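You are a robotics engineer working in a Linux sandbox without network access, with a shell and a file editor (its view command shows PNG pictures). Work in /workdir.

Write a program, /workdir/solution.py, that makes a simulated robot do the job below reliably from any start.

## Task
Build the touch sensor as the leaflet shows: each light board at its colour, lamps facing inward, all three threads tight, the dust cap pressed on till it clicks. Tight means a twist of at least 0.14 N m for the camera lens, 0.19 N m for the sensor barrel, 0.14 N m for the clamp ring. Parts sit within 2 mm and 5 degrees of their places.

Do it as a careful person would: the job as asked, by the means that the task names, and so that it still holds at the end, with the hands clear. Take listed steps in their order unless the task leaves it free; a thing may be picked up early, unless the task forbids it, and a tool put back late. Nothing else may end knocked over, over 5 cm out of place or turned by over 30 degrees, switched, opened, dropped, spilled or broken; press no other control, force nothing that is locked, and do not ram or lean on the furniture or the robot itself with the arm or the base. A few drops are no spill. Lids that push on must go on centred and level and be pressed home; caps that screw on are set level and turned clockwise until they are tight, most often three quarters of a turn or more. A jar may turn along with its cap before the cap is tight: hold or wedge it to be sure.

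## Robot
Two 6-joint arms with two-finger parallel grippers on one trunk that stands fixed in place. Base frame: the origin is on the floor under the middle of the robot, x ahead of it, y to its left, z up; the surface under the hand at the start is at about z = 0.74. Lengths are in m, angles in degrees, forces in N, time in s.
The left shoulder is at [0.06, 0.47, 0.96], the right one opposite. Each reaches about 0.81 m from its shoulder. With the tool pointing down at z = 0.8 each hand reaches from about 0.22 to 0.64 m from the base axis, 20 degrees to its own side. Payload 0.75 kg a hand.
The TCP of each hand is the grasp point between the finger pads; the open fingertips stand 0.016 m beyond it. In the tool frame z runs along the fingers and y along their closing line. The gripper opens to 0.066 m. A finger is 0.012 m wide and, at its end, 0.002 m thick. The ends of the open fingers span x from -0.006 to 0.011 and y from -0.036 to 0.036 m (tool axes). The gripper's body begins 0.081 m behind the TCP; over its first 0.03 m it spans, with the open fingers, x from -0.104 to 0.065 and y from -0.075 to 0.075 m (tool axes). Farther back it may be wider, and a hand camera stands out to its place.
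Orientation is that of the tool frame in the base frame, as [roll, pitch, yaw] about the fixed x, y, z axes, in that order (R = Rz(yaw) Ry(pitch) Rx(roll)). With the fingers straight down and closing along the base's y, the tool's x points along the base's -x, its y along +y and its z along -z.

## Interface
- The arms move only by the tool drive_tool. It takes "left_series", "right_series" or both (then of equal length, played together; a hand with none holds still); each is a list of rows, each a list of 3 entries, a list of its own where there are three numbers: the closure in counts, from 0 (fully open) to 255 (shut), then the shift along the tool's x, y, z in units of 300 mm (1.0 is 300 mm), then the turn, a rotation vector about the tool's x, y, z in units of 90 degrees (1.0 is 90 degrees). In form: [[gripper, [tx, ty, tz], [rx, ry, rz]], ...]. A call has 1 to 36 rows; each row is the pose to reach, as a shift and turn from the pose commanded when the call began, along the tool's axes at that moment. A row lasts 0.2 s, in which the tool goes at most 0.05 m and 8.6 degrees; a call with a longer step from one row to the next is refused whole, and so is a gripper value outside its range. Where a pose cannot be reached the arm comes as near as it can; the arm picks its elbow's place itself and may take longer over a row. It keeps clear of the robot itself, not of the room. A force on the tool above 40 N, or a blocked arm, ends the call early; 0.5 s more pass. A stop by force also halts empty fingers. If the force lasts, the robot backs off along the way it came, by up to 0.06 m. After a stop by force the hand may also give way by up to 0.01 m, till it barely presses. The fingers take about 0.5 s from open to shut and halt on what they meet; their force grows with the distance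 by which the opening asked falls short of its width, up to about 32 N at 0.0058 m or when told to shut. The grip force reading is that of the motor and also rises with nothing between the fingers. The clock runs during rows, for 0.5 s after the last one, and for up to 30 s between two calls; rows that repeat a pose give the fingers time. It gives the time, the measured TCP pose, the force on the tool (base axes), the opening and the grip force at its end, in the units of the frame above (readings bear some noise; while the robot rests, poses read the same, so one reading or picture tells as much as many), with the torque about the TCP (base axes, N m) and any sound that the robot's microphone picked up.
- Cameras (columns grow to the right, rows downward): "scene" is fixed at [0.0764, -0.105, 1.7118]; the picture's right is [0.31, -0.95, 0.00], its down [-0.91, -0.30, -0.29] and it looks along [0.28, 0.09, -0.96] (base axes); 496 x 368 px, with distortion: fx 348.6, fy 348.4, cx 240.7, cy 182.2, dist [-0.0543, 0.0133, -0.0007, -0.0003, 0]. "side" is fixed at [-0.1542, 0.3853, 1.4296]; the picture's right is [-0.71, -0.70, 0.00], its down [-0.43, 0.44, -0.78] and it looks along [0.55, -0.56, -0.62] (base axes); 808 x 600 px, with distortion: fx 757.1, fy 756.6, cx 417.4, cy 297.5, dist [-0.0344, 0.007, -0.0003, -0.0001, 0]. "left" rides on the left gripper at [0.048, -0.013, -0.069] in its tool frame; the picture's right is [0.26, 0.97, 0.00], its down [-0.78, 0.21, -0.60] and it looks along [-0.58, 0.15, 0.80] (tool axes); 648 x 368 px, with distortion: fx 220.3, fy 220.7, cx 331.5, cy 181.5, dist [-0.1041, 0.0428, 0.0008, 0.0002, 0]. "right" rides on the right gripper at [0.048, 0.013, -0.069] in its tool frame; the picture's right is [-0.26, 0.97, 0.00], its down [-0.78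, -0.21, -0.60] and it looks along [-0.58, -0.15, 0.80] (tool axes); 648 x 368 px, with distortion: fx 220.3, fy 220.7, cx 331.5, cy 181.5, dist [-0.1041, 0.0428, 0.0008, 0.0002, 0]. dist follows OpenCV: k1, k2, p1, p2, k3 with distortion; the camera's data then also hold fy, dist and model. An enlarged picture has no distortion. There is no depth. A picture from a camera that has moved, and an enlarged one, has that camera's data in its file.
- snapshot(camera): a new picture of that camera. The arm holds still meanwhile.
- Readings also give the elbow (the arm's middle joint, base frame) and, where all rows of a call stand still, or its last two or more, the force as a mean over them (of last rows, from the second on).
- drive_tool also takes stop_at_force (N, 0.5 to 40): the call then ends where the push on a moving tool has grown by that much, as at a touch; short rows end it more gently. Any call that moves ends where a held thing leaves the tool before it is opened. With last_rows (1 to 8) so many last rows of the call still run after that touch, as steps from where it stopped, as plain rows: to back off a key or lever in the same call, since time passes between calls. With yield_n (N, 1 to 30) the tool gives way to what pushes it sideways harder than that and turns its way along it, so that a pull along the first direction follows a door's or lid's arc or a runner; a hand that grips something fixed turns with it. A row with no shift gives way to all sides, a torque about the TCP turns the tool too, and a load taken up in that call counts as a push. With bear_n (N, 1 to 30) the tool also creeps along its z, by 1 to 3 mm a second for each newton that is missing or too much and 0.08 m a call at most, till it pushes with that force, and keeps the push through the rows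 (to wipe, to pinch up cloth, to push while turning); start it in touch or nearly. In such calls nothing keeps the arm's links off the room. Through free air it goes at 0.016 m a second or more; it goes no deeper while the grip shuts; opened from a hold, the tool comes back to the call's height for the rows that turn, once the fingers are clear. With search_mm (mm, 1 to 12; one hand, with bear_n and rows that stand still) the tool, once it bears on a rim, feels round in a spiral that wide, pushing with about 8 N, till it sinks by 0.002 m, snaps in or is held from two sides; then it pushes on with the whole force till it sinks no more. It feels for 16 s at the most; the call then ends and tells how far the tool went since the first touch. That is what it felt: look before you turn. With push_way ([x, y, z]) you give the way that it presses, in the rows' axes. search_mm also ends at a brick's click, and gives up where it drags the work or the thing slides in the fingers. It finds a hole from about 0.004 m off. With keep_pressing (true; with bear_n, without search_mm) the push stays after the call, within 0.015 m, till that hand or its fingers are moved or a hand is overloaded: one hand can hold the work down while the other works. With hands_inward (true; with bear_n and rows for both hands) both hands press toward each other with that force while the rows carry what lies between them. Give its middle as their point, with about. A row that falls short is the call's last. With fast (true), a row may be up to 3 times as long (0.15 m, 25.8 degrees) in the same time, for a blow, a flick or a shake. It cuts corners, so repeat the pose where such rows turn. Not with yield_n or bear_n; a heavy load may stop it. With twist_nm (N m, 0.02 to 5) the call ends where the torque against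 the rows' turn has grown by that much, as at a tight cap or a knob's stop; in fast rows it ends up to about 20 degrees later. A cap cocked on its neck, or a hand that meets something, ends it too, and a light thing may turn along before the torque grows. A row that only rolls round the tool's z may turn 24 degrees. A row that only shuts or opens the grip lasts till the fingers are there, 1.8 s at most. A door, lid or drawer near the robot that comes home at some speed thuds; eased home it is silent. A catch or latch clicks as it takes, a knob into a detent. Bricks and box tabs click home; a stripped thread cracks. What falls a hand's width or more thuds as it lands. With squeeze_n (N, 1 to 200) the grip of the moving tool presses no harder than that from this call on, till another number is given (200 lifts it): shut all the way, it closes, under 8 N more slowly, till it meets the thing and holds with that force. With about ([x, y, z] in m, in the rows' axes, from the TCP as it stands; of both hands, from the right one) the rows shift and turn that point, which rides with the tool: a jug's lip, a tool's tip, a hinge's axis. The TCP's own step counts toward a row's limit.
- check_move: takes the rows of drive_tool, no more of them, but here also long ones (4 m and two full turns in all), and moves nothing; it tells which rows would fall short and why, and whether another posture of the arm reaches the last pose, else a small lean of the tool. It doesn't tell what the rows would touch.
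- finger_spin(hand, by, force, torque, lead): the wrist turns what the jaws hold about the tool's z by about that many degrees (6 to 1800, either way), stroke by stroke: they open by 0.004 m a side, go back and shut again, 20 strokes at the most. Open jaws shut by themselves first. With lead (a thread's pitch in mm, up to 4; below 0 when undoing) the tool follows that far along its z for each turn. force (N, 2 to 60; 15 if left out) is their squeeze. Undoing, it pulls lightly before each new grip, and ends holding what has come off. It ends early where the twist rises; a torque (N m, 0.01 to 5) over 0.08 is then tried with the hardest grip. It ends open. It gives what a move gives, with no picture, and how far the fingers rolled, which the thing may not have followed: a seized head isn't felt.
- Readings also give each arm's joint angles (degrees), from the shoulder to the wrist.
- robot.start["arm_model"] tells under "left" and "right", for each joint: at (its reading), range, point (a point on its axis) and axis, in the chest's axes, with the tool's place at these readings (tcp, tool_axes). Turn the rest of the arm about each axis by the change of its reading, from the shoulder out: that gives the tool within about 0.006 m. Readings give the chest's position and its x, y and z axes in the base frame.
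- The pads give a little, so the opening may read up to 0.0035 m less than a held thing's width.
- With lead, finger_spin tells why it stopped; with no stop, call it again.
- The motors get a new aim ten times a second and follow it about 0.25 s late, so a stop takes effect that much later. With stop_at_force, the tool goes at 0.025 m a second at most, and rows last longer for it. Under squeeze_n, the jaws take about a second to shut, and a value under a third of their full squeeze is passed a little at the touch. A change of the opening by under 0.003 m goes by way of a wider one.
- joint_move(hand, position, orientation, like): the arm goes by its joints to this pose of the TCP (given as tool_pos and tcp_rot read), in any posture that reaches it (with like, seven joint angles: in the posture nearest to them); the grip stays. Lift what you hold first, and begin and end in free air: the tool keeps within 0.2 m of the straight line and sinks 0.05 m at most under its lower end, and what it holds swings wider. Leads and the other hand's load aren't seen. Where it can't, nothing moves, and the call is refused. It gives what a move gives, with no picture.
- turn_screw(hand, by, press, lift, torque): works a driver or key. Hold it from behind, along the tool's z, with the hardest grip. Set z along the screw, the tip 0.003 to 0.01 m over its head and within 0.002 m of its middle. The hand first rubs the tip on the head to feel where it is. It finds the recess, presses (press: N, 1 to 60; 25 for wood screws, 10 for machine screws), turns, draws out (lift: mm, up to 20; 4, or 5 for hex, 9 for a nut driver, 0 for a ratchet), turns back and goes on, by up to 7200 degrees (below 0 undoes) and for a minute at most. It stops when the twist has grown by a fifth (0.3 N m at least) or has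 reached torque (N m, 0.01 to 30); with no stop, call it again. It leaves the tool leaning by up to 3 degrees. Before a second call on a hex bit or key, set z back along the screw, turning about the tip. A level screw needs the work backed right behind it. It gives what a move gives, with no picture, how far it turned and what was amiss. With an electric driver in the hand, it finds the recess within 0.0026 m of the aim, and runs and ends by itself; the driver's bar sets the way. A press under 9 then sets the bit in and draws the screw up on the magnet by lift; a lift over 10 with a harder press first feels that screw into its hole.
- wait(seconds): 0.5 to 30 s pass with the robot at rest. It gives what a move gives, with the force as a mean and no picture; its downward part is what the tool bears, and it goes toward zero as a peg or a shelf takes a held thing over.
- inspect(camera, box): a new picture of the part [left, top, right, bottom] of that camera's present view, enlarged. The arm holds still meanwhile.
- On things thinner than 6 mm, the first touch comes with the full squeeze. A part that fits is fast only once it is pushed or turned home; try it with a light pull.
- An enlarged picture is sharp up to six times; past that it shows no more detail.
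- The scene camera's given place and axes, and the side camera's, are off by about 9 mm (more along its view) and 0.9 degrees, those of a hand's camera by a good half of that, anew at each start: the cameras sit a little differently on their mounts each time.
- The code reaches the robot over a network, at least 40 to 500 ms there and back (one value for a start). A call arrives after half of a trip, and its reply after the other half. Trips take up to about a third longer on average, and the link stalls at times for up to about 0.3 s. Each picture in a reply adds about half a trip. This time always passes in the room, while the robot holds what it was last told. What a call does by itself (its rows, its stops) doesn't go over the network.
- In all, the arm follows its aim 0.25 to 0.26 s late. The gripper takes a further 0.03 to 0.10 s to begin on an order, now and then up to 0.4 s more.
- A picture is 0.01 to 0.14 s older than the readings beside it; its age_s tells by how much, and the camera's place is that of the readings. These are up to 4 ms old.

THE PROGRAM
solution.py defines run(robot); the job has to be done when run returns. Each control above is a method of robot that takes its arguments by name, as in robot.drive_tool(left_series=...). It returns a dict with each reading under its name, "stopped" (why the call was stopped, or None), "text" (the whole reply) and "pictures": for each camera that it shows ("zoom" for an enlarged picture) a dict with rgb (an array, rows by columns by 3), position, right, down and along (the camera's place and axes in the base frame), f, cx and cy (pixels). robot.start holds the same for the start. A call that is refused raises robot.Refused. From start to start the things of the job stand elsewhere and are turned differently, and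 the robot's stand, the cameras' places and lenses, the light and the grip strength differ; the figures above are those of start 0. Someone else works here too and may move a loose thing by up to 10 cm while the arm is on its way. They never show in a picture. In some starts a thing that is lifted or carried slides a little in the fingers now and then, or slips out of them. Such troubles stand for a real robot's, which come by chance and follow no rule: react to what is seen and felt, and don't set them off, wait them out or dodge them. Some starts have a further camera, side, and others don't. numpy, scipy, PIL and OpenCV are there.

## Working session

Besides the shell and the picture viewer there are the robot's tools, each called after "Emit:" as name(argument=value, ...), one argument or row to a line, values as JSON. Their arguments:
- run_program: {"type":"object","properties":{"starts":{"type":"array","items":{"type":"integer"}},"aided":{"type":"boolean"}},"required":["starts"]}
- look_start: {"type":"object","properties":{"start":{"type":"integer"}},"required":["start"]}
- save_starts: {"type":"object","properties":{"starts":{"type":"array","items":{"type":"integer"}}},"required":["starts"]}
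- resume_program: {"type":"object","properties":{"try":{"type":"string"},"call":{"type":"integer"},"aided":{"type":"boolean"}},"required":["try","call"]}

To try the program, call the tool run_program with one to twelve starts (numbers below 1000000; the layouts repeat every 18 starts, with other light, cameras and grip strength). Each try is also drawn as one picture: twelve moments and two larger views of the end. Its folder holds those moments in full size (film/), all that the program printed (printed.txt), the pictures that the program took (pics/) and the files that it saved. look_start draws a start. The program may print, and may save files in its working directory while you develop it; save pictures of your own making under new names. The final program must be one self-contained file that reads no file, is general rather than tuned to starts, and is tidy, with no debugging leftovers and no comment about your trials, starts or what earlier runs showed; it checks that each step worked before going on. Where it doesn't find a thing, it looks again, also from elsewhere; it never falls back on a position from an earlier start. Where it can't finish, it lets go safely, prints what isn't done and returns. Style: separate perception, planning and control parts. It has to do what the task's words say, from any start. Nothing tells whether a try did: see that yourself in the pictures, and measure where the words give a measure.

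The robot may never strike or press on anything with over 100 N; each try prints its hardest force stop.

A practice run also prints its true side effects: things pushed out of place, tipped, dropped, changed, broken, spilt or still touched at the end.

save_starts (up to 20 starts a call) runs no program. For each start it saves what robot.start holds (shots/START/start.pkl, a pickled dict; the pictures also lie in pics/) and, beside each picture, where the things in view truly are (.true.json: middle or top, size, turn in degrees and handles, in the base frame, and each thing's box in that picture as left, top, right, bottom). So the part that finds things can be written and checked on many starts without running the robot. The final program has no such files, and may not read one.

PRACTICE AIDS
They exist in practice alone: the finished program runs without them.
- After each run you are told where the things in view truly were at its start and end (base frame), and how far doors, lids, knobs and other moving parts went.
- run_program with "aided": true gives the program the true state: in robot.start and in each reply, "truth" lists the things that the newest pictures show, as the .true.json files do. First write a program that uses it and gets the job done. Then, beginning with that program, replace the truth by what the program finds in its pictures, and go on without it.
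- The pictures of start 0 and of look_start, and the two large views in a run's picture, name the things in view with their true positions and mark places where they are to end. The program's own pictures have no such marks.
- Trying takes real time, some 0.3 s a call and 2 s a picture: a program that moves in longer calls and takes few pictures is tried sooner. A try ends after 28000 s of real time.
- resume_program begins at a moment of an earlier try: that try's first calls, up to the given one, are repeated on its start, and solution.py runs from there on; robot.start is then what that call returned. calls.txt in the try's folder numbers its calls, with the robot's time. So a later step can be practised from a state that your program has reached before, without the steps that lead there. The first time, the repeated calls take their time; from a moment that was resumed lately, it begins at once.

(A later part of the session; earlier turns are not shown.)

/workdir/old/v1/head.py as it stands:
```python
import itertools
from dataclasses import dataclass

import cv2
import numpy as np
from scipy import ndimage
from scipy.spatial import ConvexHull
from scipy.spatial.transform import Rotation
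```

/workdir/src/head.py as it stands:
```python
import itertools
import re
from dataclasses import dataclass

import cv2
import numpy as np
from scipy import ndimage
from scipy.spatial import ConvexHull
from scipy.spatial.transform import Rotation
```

```bash
cd /workdir; ls; wc -l src/*; ls runs | tail -20; cat dev/build.py
```

```text
dev
old
pics
runs
shots
solution.py
src
start0
v
  149 src/a_geometry.py
  119 src/b_shapes.py
   79 src/b_shapes2.py
  167 src/c_vision.py
  182 src/c_vision2.py
  178 src/d_kinematics.py
  142 src/e_parts.py
  159 src/f_bench.py
  167 src/h_planning.py
    9 src/head.py
  211 src/k_control.py
  348 src/m_skills.py
  154 src/n_job.py
 2064 total
030_start11
030_start8
030_start9
031_start3
031_start8
031_start9
032_start3
032_start8
033_start0
033_start1
033_start14
033_start2
033_start3
033_start4
033_start6
033_start8
034_start1
035_start0
036_start1
037_start6
import sys,glob
src=[open('/workdir/src/head.py').read()]+[open(f).read() for f in sorted(glob.glob('/workdir/src/?_*.py'))]
out=''
for s in src: out+=('\n\n' if s.startswith('# ==') else '')+s
if sys.argv[1:]==['final']: out=''.join(l for l in out.splitlines(True) if not l.rstrip().endswith('#D'))
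else:
    for n in ['trace','spy']+sys.argv[1:]: out+='\n\n'+open(f'/workdir/dev/{n}.py').read()
open('/workdir/solution.py','w').write(out); compile(out,'s','exec'); print(len(out.splitlines()),'lines')
```

```bash
cd /workdir; cat src/m_skills.py
```

```text
# ======================================================================
# Control: skills of one arm
# ======================================================================
PICK_SQUEEZE = 20
FIRST_TURN = 30 * DEG


class Trouble(Exception):
    """A step did not work; another try may."""


class Arm:
    """One arm with its hand, its camera and what it carries."""

    def __init__(self, robot, side, bench):
        self.hand = Hand(robot, side)
        self.eye = Eye(self.hand, bench)
        self.bench = bench
        self.load = None
        outward = 1 if side == "left" else -1
        self.parking = frame((0.3, 0.6 * outward, 1.02), leaning(20 * DEG * outward, 0))
        self.lookouts = [frame((0.38, y * outward, 1.0), leaning(0, -15 * DEG)) for y in (0.1, 0.25)]

    def reach(self, without=None):
        return Reach(self.hand.model, self.bench.obstacles(without))

    def check_load(self):
        if self.load and self.hand.width < 0.55 * self.load.transfer.hold.width:
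            part, self.load = self.load.part, None
            raise Trouble(f"the {part.name} is not in the fingers")

    def travel(self, goal):
        hand = self.hand
        for _ in range(3):
            if hand.usual_play is not None:
                hand.glide([shifted(hand.pose, UP * max(0.02, 0.1 - hand.pose[2, 3]))])
                hand.swing(hand.chain.pose(hand.angles - hand.usual_play.mean(axis=0)))
            stopped = hand.sweep(self.reach().route(hand.pose, goal, hand.width if self.load else FULL_OPENING, self.load))
            print("  travel#%d" % hand.robot.n, hand.side, dm(difference(hand.pose, goal)), f1(hand.angles / DEG))  #D
            self.check_load()
            if not stopped:
                return
        raise Trouble("the arm is stopped on its way: " + stopped)

    def wake(self):
        """Order the parked arm anew, since a stop of the other arm resets its orders too."""
        self.hand.swing(self.parking)

    def park(self):
        self.travel(self.hand.model.robot_pose @ self.parking @ FINGERTIPS)

    def overview(self, lookout):
        """The table as this hand's camera sees it from a pose in the robot's frame."""
        self.hand.swing(lookout)
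        view = enlarged(self.hand.robot, self.hand.side)
        if self.hand.model:
            view.pose = self.bench.to_robot @ self.hand.model.camera(self.hand.angles)
        self.hand.swing(self.parking)
        return Overview([view])

    def calibrate(self):
        """Learn where the hand and its camera truly are, from views of the base and of the fingers."""
        hand = self.hand
        hand.model = ArmModel(hand.chain, hand.robot.start, inverse(self.bench.to_robot))
        sightings = 0
        for number, view in enumerate(STUDY_VIEWS * 2):
            pose = self.reach().viewpoint(UP * 15 * MM, *view)
            if number == 0:
                self.travel(pose)
            else:
                hand.glide([pose])
            sightings += self.eye.study_base()
            if sightings == len(STUDY_VIEWS):
                break
        for width in (40 * MM, 20 * MM):
            hand.grip(width)
            self.eye.study_fingers()
        print(hand.side, "errors", f1(hand.model.errors / np.r_[[DEG] * 6, [MM] * 3, [DEG] * 3, [MM] * 3, [DEG] * 3]))  #D
        if sightings < 5:
            raise Trouble(f"the {hand.side} hand's camera does not make out the base")

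    def locate(self, part):
        """Measure a loose part's pose from where the hand is, first roughly and then closely."""
        pose = self.bench.places[part]
        for doubt in (3 * MM + 0.012 * norm(pose[:2, 3]), 1 * MM):
            pose = self.eye.standing(part, pose, doubt)
            if pose is None:
                self.bench.missed(part)
                raise Trouble(f"the {part.name} is not where it was")
            self.bench.places[part] = pose
        return pose

    def reach_down(self, goal, rise):
        """Bring the open fingers down to a pose from that far above it."""
        self.hand.glide([shifted(goal, UP * 0.7 * rise), shifted(goal, UP * 4 * MM)], pace=6 * MM)
        self.hand.line_up(shifted(goal, UP * 4 * MM))
        if self.hand.lower(goal) > 2 * MM:
            raise Trouble("the fingers are held up on their way down")

    def pick(self, part, transfer):
        hand, hold = self.hand, transfer.hold
        grip = inverse(self.bench.places[part]) @ transfer.pick
        rise = part.height - grip[2, 3] + 20 * MM
        hand.closure = 0
        self.travel(shifted(transfer.pick, UP * rise))
        place = self.bench.places[part] if on_base(self.bench.places[part]) else self.locate(part)
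        hand.grip(hold.opening(FINGER_GAP))
        self.reach_down(place @ grip, rise)
        print("  at grip", dm(difference(inverse(place) @ hand.pose, grip)))  #D
        hand.grip(0, squeeze_n=PICK_SQUEEZE)
        print("  gripped %.1f" % (hand.width / MM), hand.reading[hand.side + "_gripper_force"])  #D
        if abs(hand.width - hold.width) > 1.5 * MM + 0.06 * hold.width:
            raise Trouble(f"the fingers did not close on the {part.name}")
        held = inverse(hand.pose) @ place
        held[1, 3] -= apply(held, UP * grip[2, 3])[1]
        self.load = Load(part, held, transfer, self.bench.places.pop(part))
        hand.glide([shifted(hand.pose, UP * 22 * MM)], pace=5 * MM)
        self.check_load()

    def holding_at(self, height, aside=np.zeros(3)):
        """The hand's pose that has the load upright over its seat, with its foot at that height."""
        load = self.load
        pose = load.part.turned_like(load.part.seat, load.transfer.place @ load.held)
        return shifted(pose, aside + UP * (height - pose[2, 3])) @ inverse(load.held)

    @property
    def load_pose(self):
        return self.hand.pose @ self.load.held

    def gauge_load(self):
        """Measure how the load lies in the fingers."""
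        self.check_load()
        held = self.eye.in_fingers(self.load)
        if held is not None:
            self.load.held = held
        return held is not None

    def sink_to(self, heights, pace, aside):
        """Lower the load through these heights; tells whether it came near the last one."""
        self.hand.glide([self.holding_at(height, aside) for height in heights], pace=pace)
        self.check_load()
        print("   sunk#%d to %.1f" % (self.hand.robot.n, heights[-1] / MM), dm(difference(self.hand.pose @ self.load.held, self.holding_at(0) @ self.load.held)))  #D
        return self.load_pose[2, 3] < heights[-1] + 4 * MM

    def enter(self, depth, aside):
        """Feed the load through its mouth and down to that depth; tells whether it got there."""
        hand, mouth = self.hand, self.load.part.mouth
        hand.line_up(self.holding_at(mouth + 4 * MM, aside))
        inside = max(mouth - 3.5 * MM, depth)
        print("   lined up#%d" % hand.robot.n, dm(difference(hand.pose, self.holding_at(mouth, aside))))  #D
        if hand.lower(self.holding_at(inside, aside)) > (mouth - inside) / 2:
            return False
        print("   inside#%d" % hand.robot.n, dm(difference(hand.pose, self.holding_at(inside))))  #D
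        if self.load_pose[2, 3] > depth + 3 * MM:
            self.sink_to([depth + 1.5 * MM], 1.2 * MM, aside)
        if inside > depth and hand.lower(self.holding_at(depth)) > 2 * MM:
            return False
        self.gauge_load()
        print("   entered#%d" % hand.robot.n, dm(difference(hand.pose, self.holding_at(depth))))  #D
        return self.load_pose[2, 3] < depth + 3 * MM

    def insert(self):
        """Bring the load to its seat and lower it in, trying again where it meets a rim."""
        hand, part = self.hand, self.load.part
        outward = unit(part.seat[:3, 3] * [1, 1, 0])
        top = max(block.pose[2, 3] + block.top for block in self.bench.blocks() if on_base(block.pose))
        self.travel(self.holding_at(top + 20 * MM, outward * 2 * MM))
        hand.glide([self.holding_at(top + 10 * MM, outward * 2 * MM)], pace=5 * MM)
        self.eye.study_base(self.load)
        for attempt in range(10):
            if not self.gauge_load() and not self.gauge_load():
                raise Trouble(f"the {part.name} is not seen in the fingers")
            aside = level(2.4 * attempt) * 0.7 * MM * (attempt > 1)
            past_others = (self.load_pose[2, 3] < top or top < part.mouth + 8 * MM
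                           or self.sink_to([top + 4 * MM, top - 5 * MM], 3 * MM, aside + outward * 1.5 * MM))
            if (past_others and self.sink_to([part.mouth + 8 * MM, part.mouth + 4.5 * MM], 3 * MM, aside)
                    and self.enter(part.rest + self.load.transfer.drop, aside)):
                return
            hand.glide([self.holding_at(max(self.load_pose[2, 3], part.mouth) + 10 * MM)], pace=3 * MM)
        raise Trouble(f"the {part.name} does not go into its place")

    def straighten(self):
        """Bring a board that is in its slot upright before it is let go."""
        for _ in range(3):
            print("   straighten", dm(difference(inverse(self.load.part.seat) @ self.load_pose, np.eye(4))))  #D
            if tilt_of(self.load_pose) < 2.2 * DEG:
                return
            self.hand.glide([self.holding_at(self.load_pose[2, 3])], pace=1.2 * MM)
            self.gauge_load()

    def withdraw(self, opening):
        """Open the fingers and lift them over whatever they held."""
        hand = self.hand
        if hand.closure == 255:
            hand.relax()
            hand.grip(opening)
        tops = [block.pose[2, 3] + block.top for block in self.bench.blocks() if block.distance(hand.pose[:3, 3]) < 0.03]
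        hand.glide([shifted(hand.pose, UP * max(max(tops, default=0) + 18 * MM - hand.pose[2, 3], 5 * MM))], pace=5 * MM)
        hand.grip(FULL_OPENING)

    def let_go(self):
        load = self.load
        self.bench.places[load.part] = shifted(self.load_pose, -UP * load.transfer.drop * on_base(self.load_pose))
        self.load = None
        self.withdraw(load.transfer.hold.opening())

    def put_back(self):
        """Free the hand: a load goes back to where it came from."""
        if self.load is None:
            self.withdraw(min(self.hand.width + 2 * FINGER_GAP, FULL_OPENING))
            return
        goal = self.load.origin @ inverse(self.load.held)
        self.travel(shifted(goal, UP * 25 * MM))
        self.hand.glide([shifted(goal, UP * 12 * MM), shifted(goal, UP * 2 * MM)], pace=2 * MM)
        self.hand.lower(goal)
        self.let_go()

    def finds_seated(self, part, height, most_shift, most_tilt):
        """Tells whether a part stands on its seat at that height; where it seems not to, two views must agree."""
        goal = part.turned_like(shifted(part.seat, UP * (height - part.seat[2, 3])), self.bench.places[part])
        middle, verdicts = UP * part.height / 2, []
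        for swing in (None, -40, 40, 0):
            if swing is not None:
                self.travel(self.reach().viewpoint(goal[:3, 3], swing, 25, (height + part.height) / MM + 25, 10))
            self.eye.study_base()
            pose = self.eye.seated(part, goal)
            if pose is not None:
                self.bench.places[part] = pose
                print("  INSPECT", part.name, dm(difference(inverse(goal) @ pose, np.eye(4))), truth(self, part))  #D
                shift = norm(apply(pose, middle) - apply(goal, middle))
                verdicts.append(shift < most_shift and tilt_of(pose) < most_tilt)
                if verdicts == [True] or verdicts.count(verdicts[-1]) == 2:
                    break
        if not verdicts:
            self.bench.missed(part)
        return verdicts[-1:] == [True]

    def start_thread(self):
        """Give the load its first clockwise turn, so that its thread takes."""
        pose = self.holding_at(self.load.part.rest - 1 * MM)
        self.hand.glide([yawed(-angle) @ pose for angle in np.linspace(0, FIRST_TURN, 11)[1:]], pace=12 * MM)
        self.check_load()

    def press(self, pose):
        """Bear down with shut fingers at a pose, harder and harder, till something snaps."""
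        hand = self.hand
        self.travel(shifted(pose, UP * 25 * MM))
        hand.grip(0, squeeze_n=PICK_SQUEEZE)
        self.reach_down(pose, 25 * MM)
        hand.lower(shifted(pose, -UP * 2 * MM))
        touch = hand.angles
        for force in range(3, 20, 2):
            if hand.heard_snap or hand.push(touch, force, 5):
                break
            print("   push", force, dm(difference(hand.pose, pose)), f1(hand.reading[hand.side + "_wrist_force"]), said(hand))  #D
        hand.push(touch, 0, 10)
        hand.glide([shifted(pose, UP * 25 * MM)], pace=5 * MM)
        hand.grip(FULL_OPENING)


class Screwing:
    """Screws a part down in strokes. The grip is the clutch: it slips at a twist set by its squeeze.

    All strokes end in the same posture, so the free ones tell how much of the read twist is friction.
    """

    def __init__(self, arm, part, turning):
        self.arm = arm
        self.hand = arm.hand
        self.part = part
        self.turning = turning
        self.angle = 0.0
        self.turned = FIRST_TURN
        self.free_twists = []

    @property
    def height(self):
        return np.interp(self.turned, [0, self.part.thread.turning], [self.part.rest, self.part.seat[2, 3]])

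    def pose(self, angle, lift):
        return yawed(-angle, UP * (self.height + lift)) @ self.turning.grip

    def sweep_to(self, angle, lift):
        count = int(abs(angle - self.angle) / (4 * DEG)) + 1
        self.hand.glide([self.pose(a, lift) for a in np.linspace(self.angle, angle, count + 1)[1:]], pace=27 * MM)
        self.angle = angle

    def check_grip(self):
        width = self.part.holds[0].width
        if abs(self.hand.width - width) > 3 * MM + 0.06 * width:
            raise Trouble(f"the fingers have lost the {self.part.name}")

    def stroke(self, by, squeeze):
        """Go back open, grip, turn on by that much and open again; gives the twist at the stroke's end."""
        hand, start = self.hand, self.turning.sweep - by
        if start != self.angle:
            self.sweep_to(start, 2.5 * MM)
        if norm(difference(self.pose(start, 0), hand.pose)[:2]) > 1.5 * MM:
            hand.line_up(self.pose(start, 2.5 * MM))
        if hand.lower(self.pose(start, 0)) > 1.5 * MM:
            raise Trouble(f"the fingers do not get down beside the {self.part.name}")
        print("   regrip", dm(difference(self.hand.pose, self.pose(start, 0))))  #D
        hand.grip(0, squeeze_n=squeeze)
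        self.check_grip()
        self.turned += by
        self.sweep_to(self.turning.sweep, -1 * MM)
        self.check_grip()
        twist = hand.twist
        print("   stroke#%d %.0f twist %.2f w %.1f f %.1f" % (self.hand.robot.n, self.turned / DEG, self.hand.twist, self.hand.width / MM, hand.reading[hand.side + "_gripper_force"]), dm(difference(self.hand.pose, self.pose(self.angle, 0))), said(self.hand))  #D
        hand.relax()
        hand.grip(self.part.holds[0].opening())
        return twist

    def run_down(self, until):
        """Turn the part with a light squeeze till it has been turned that far."""
        thread = self.part.thread
        while self.turned < until:
            free = thread.turning - 60 * DEG - self.turned
            by = np.clip(free if free > 20 * DEG else until - self.turned + DEG, 20 * DEG, self.turning.sweep)
            twist = self.stroke(by, thread.running_squeeze)
            if free > 20 * DEG:
                self.free_twists.append(twist)

    def tighten(self):
        """Let the fingers slip at the final squeeze; tells whether the twist was enough."""
        thread, twists = self.part.thread, []
        for _ in range(5):
            twist = self.stroke(min(thread.final_stroke, self.turning.sweep), thread.final_squeeze)
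            twists.append(twist - np.median(self.free_twists))
            if len(twists) > 1 and not 0.3 < np.mean(twists[-2:]) / thread.torque < 1.25:
                break
        print("   TWISTS", np.round(twists, 2))  #D
        return max(np.mean(twists[-2:]), np.mean(twists[1:])) > thread.torque

    def run(self):
        thread, hold = self.part.thread, self.part.holds[0]
        rise = self.part.height - self.turning.grip[2, 3] + 18 * MM
        self.angle = 0.0
        self.arm.travel(self.pose(0, rise))
        self.arm.eye.study_base()
        self.hand.grip(hold.opening())
        self.arm.reach_down(self.pose(0, 0), rise)
        for until in (thread.turning + 40 * DEG, thread.turning + 600 * DEG):
            self.run_down(until)
            if self.tighten():
                self.arm.withdraw(hold.opening())
                return
        raise Trouble(f"the {self.part.name} does not get tight")
```

```bash
cd /workdir; cat src/n_job.py
```

```text
# ======================================================================
# The job
# ======================================================================
MOST_TROUBLES = 8
LEAST_TILT_TO_MEND = 3.8 * DEG


class Job:
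    """Builds the sensor in the leaflet's order, with one arm at work and the other parked."""

    def __init__(self, robot):
        self.robot = robot
        self.bench = Bench()
        self.arms = {side: Arm(robot, side, self.bench) for side in ("left", "right")}
        self.in_use = None
        self.failed_picks = {part: [] for part in PARTS}
        self.screwings = {}
        self.steps = []
        for part in PARTS:
            self.steps.append((self.place, part))
            if part.thread:
                self.steps.append((self.tighten, part))
        self.steps.append((self.press, DUST_CAP))

    def use(self, side):
        if side != self.in_use:
            if self.in_use:
                self.arms[self.in_use].park()
            if side:
                self.arms[side].wake()
        self.in_use = side
        return self.arms.get(side)

    def reaches(self, without):
        return {side: arm.reach(without) for side, arm in self.arms.items()}

    def overviews(self):
        yield Overview(table_tiles(self.robot, "scene"))
        for number in range(2):
            for arm in self.arms.values():
                yield arm.overview(arm.lookouts[number])

    def survey(self, wanted):
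        """Look the table over with both arms away, from more places while a wanted part is missing."""
        self.use(None)
        self.bench.forget_loose_things()
        for overview in self.overviews():
            self.bench.take_in(overview)
            if self.bench.to_robot is not None and all(part in self.bench.places for part in wanted):
                return
        raise Trouble(f"the {wanted[0].name if self.bench.to_robot is not None else 'base'} is not found")

    def prepare(self):
        for arm in self.arms.values():
            arm.hand.swing(arm.parking)
        self.survey(PARTS[:1])
        for side in self.arms:
            self.use(side).calibrate()

    def place(self, part):
        if part not in self.bench.places:
            self.survey([part])
        transfer = best_transfer(self.reaches(part), part, self.bench.places[part], self.failed_picks[part])
        print("PLACE", part.name, describe(transfer, part), "t %.0f" % self.robot.t)  #D
        self.failed_picks[part].append(transfer.pick)
        if transfer.cost > NO_WAY:
            self.bench.missed(part)
            raise Trouble(f"no hand can take the {part.name} to its place")
        arm = self.use(transfer.side)
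        arm.pick(part, transfer)
        self.screwings.pop(part, None)
        for each in self.arms.values():
            each.hand.heard_snap = False
        arm.insert()
        if part.thread:
            arm.start_thread()
        if part.shape is BOARD:
            arm.straighten()
        arm.let_go()
        mendable = part.shape is BOARD and len(self.failed_picks[part]) < 4
        if not arm.finds_seated(part, part.rest, 2.2 * MM, LEAST_TILT_TO_MEND if mendable else 5 * DEG):
            raise Trouble(f"the {part.name} is not on its seat")

    def still_seated(self, part, height):
        return (self.in_use and part in self.bench.places
                and self.arms[self.in_use].finds_seated(part, height, 3.5 * MM, 5 * DEG))

    def tighten(self, part):
        if part not in self.bench.places or (part in self.screwings
                                             and not self.still_seated(part, self.screwings[part].height)):
            self.place(part)
        if part not in self.screwings:
            turning = best_turning(self.reaches(part), part, self.in_use)
            self.screwings[part] = Screwing(self.arms[turning.side], part, turning)
            print("SCREW", part.name, turning.side, "lean %.0f sweep %.0f" % (np.arcsin(-turning.grip[2, 0]) / DEG, turning.sweep / DEG), "t %.0f" % self.robot.t)  #D
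        arm = self.use(self.screwings[part].turning.side)
        self.screwings[part].run()
        if not arm.finds_seated(part, part.seat[2, 3], 1.8 * MM, 4 * DEG):
            raise Trouble(f"the {part.name} is not down on its seat")

    def press(self, part):
        if part not in self.bench.places:
            self.place(part)
        if not self.heard_snap:
            side, pose = best_press(self.reaches(part), apply(self.bench.places[part], UP * part.height))
            print("PRESS", side, "t %.0f" % self.robot.t)  #D
            self.use(side).press(pose)
        if not self.still_seated(part, part.seat[2, 3]):
            self.place(part)
        if not self.heard_snap:
            raise Trouble(f"the {part.name} has not clicked")

    @property
    def heard_snap(self):
        return any(arm.hand.heard_snap for arm in self.arms.values())

    def free_hand(self):
        for _ in range(2):
            try:
                if self.in_use:
                    self.arms[self.in_use].put_back()
                return
            except Trouble as trouble:
                print("While letting go:", trouble)

    def attempt(self, step, part):
        for tries_left in reversed(range(MOST_TROUBLES)):
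            try:
                return step(part)
            except Trouble as trouble:
                if not tries_left:
                    raise
                print(f"Trying again: {trouble}.")
                self.free_hand()

    def build(self):
        while self.steps:
            keep(self)  #D
            self.attempt(*self.steps[0])
            self.steps.pop(0)


def run(robot):
    job = Job(robot)
    try:
        job.prepare()
        job.build()
        job.use(None)
        print("The touch sensor is built.")
    except (Trouble, robot.Refused) as trouble:
        print(f"Giving up: {trouble}.")
        print("Not done:", "; ".join(f"{step.__name__} the {part.name}" for step, part in job.steps) or "park the arms")
        job.free_hand()
        job.use(None)
```

```bash
cd /workdir; cat src/k_control.py
```

```text
# ======================================================================
# Control: motions of one hand
# ======================================================================
ROW_SHIFT, ROW_TURN, MOST_ROWS = 0.048, 8.3 * DEG, 36
JOINT_PACE = np.array([4, 4, 7, 8, 7, 9]) * DEG
JOINT_STIFFNESS = np.array([3, 2.4, 3, 0.75, 1.6, 0.16]) / DEG


def eased(count):
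    """Shares of a way that begin and end slowly."""
    share = np.arange(1, count + 1) / count
    return share ** 2 * (3 - 2 * share)


class Play:
    """The band in which each soft joint may rest, as its angle less its order.

    A joint that moves forward sits at the low edge and one that moves back at the high edge.
    """

    def __init__(self, chain):
        self.chain = chain
        self.learnt = np.zeros((2, 6))

    def edges(self, angles):
        tool = self.chain.pose(angles)
        reach = norm((tool[:3, 3] - WRIST_LENGTH * tool[:3, 2] - self.chain.shoulder)[:2])
        usual = np.array([[-0.18, -0.38 + 1.2 * reach, -0.15, -0.12, -0.1, -0.2],
                          [0.2, 0.28 + 5.1 * reach, 0.8, 0.12, 0.3, 0.2]]) * DEG
        return usual + self.learnt

    def learn(self, angles, lag, moved, rate):
        """Shift the edges toward what the joints showed after they had moved by so much."""
        low, high = self.edges(angles)
        width = high - low
        clear = np.abs(moved) > 0.08 * DEG + 0.04 * width
        to_low = np.where((clear & (moved > 0)) | (lag < low), lag - low, 0)
        to_high = np.where((clear & (moved < 0)) | (lag > high), lag - high, 0)
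        self.learnt += rate * np.array([to_low + 0.7 * to_high, to_high + 0.7 * to_low])
        narrowing = self.learnt[0] - self.learnt[1]
        usual = width + narrowing
        excess = narrowing - np.clip(narrowing, -0.3 * usual, 0.3 * usual)
        self.learnt += np.array([-excess, excess]) / 2


class Hand:
    """Moves one arm's hand to poses in the frame of the sensor's base."""

    def __init__(self, robot, side):
        self.robot = robot
        self.side = side
        self.chain = Chain(robot.start, side)
        self.play = Play(self.chain)
        self.usual_play = None
        self.model = None
        self.closure = 0
        self.heard_snap = False
        self.aim = read_pose(robot.start, side)
        self.take(robot.start)

    def take(self, reading):
        self.reading = reading
        self.angles = self.chain.measured(reading)
        self.width = reading[self.side + "_grip_width"]
        self.just_read = True
        self.heard_snap |= bool(re.search("heard:.*(snap|click)", reading.get("text", "")))

    @property
    def pose(self):
        return self.model.hand(self.angles)

    @property
    def orders(self):
        return self.chain.solve(self.aim, self.angles)

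    @property
    def lag(self):
        return self.angles - self.orders

    @property
    def twist(self):
        """The clockwise twist that the hand puts on the base's axis, with the joints' friction in it."""
        tool = self.pose @ inverse(FINGERTIPS)
        turn = tool[:3, :3] @ read_pose(self.reading, self.side)[:3, :3].T
        force, torque = (turn @ self.reading[self.side + key] for key in ("_wrist_force", "_ft_torque"))
        return float((torque + np.cross(tool[:3, 3], force))[2])

    def swing(self, tool):
        """Go by the joints to a pose of the tool in the robot's frame."""
        turn = Rotation.from_matrix(tool[:3, :3]).as_euler("xyz", degrees=True)
        self.take(self.robot.joint_move(hand=self.side, position=tool[:3, 3].tolist(), orientation=turn.tolist()))
        self.aim = tool
        if self.usual_play is not None:
            self.play.learnt, self.usual_play = self.usual_play, None

    def send(self, aims, **options):
        """Order these poses of the tool, one a row; gives the reason if the arm was stopped.

        After a stop the orders count from where the tool is, so the play centres there until a swing.
        """
        rows = []
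        for a, b in zip([self.aim] + aims, aims):
            step = difference(b, a)
            count = int(max(norm(step[:3]) / ROW_SHIFT, norm(step[3:]) / ROW_TURN)) + 1
            rows += [nudged(a, step * (i + 1) / count) for i in range(count)]
        for first in range(0, len(rows), MOST_ROWS):
            steps = [inverse(self.aim) @ aim for aim in rows[first:first + MOST_ROWS]]
            series = [[self.closure, (step[:3, 3] / 0.3).tolist(), (rotation_vector(step[:3, :3]) / (90 * DEG)).tolist()]
                      for step in steps]
            reading = self.robot.drive_tool(**{self.side + "_series": series}, **options)
            self.take(reading)
            self.aim = rows[first:first + MOST_ROWS][-1]
            if reading["stopped"]:
                self.aim = read_pose(reading, self.side)
                if self.usual_play is None:
                    self.usual_play = self.play.learnt.copy()
                self.play.learnt -= self.play.edges(self.angles).mean(axis=0)
                print("   STOPPED", reading["stopped"])  #D
                return reading["stopped"]
        return None

    def follow(self, path, **options):
        """Go through these joint angles, ordering each joint ahead by its play."""
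        before, lag, aims = self.angles, self.lag, []
        for angles in path:
            low, high = self.play.edges(angles)
            step = angles - before
            wanted = lag + (np.where(step > 0, low, high) - lag) * np.minimum(np.abs(step) / (0.06 * DEG), 1)
            if not aims:
                aims.append(self.chain.pose(before - wanted))
            aims.append(self.chain.pose(angles - wanted))
            before, lag = angles, wanted
        moved = path[-1] - (path[-3] if len(path) > 2 else self.angles)
        stopped = self.send(aims, **options)
        if not stopped and np.abs(self.angles - path[-1]).max() < 1.2 * DEG:
            self.play.learn(self.angles, self.lag, moved, 0.12)
        return stopped

    def line(self, poses, pace):
        """Joint angles along straight lines through the poses, at most the pace a row, easing in and out."""
        corners = [self.pose] + list(poses)
        steps = [difference(b, a) for a, b in zip(corners, poses)]
        ends = np.cumsum([0] + [max(norm(step[:3]), norm(step[3:]) * WRIST_LENGTH, 1e-6) for step in steps])
        path, angles = [], self.angles
        for way in ends[-1] * eased(int(1.5 * ends[-1] / pace) + 2):
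            i = min(np.searchsorted(ends, way) - 1, len(steps) - 1)
            angles = self.model.solve(nudged(corners[i], steps[i] * (way - ends[i]) / (ends[i + 1] - ends[i])), angles)
            path.append(angles)
        return path

    def glide(self, poses, pace=15 * MM, **options):
        return self.follow(self.line(poses, pace), **options)

    def sweep(self, postures):
        """Go by the joints through these postures."""
        corners = np.array([self.angles, *postures])
        ends = np.cumsum([0, *(np.abs(np.diff(corners, axis=0)) / JOINT_PACE).max(axis=1) + 1e-6])
        ways = ends[-1] * eased(int(1.5 * ends[-1]) + 2)
        return self.follow(list(np.transpose([np.interp(ways, ends, joint) for joint in corners.T])))

    def slide(self, shifts, pace, **options):
        """Shift the orders through these points, keeping the ordered axes as they are."""
        corners = np.vstack([np.zeros(3), shifts]) @ self.model.stand(self.model.errors)[:3, :3]
        ends = np.cumsum([0, *np.linalg.norm(np.diff(corners, axis=0), axis=1) + 1e-9])
        ways = np.linspace(0, ends[-1], int(ends[-1] / pace) + 2)[1:]
        points = np.transpose([np.interp(ways, ends, axis) for axis in corners.T])
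        return self.send([shifted(self.aim, point) for point in points], **options)

    def line_up(self, goal):
        """Correct the hand sideways till it is plumb with the goal."""
        for _ in range(4):
            miss = difference(goal, self.pose)[:3]
            if norm(miss[:2]) < 0.7 * MM:
                return
            self.glide([shifted(goal, -UP * min(miss[2] + 0.4 * MM, 1.5 * MM))], pace=1.2 * MM)

    def lower(self, goal):
        """Creep down to the goal's height unless something holds the hand up; gives the height left."""
        shoulder_slack = (self.lag - self.play.edges(self.angles)[0])[1]
        if shoulder_slack > 0.5 * DEG and self.pose[2, 3] > goal[2, 3] + 0.8 * MM:
            self.send([self.chain.pose(self.orders + np.eye(6)[1] * (shoulder_slack - 0.2 * DEG))] * 2)
        miss = difference(goal, self.pose)[:3]
        budget = 4 * MM - miss[2]
        while miss[2] < -0.8 * MM and budget > 0:
            step = min(-miss[2] - 0.2 * MM, budget + 1 * MM)
            self.slide([np.r_[0.6 * miss[:2], -step]], 1.5 * MM)
            budget -= max(step, 1.5 * MM)
            miss = difference(goal, self.pose)[:3]
        return -miss[2]

    def push(self, angles, force, rows):
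        """Bear straight down with a force, by winding up the joints that rest at these angles."""
        windup = self.chain.motion(angles)[1][2] * -force / JOINT_STIFFNESS
        low, high = self.play.edges(angles)
        orders = angles + windup - np.clip((low + high) / 2 - 3 * windup, low, high)
        return self.send([self.chain.pose(step) for step in np.linspace(self.orders, orders, rows + 1)[1:]])

    def relax(self):
        """Order each joint to the middle of its play, where it neither pushes nor creeps."""
        return self.send([self.chain.pose(self.angles - self.play.edges(self.angles).mean(axis=0))] * 2)

    def grip(self, width, **options):
        self.closure = int(round(255 * (1 - np.clip(width / FULL_OPENING, 0, 1))))
        return self.send([self.aim], **options)

    def look(self, centre=None, radius=None):
        """An enlarged picture of a ball, given in the camera's frame; gives it and the joint angles."""
        view = enlarged(self.robot, self.side, centre, radius)
        self.angles = self.model.angles_at(view, self.angles, self.just_read)
        self.just_read = False
        return view, self.angles
```

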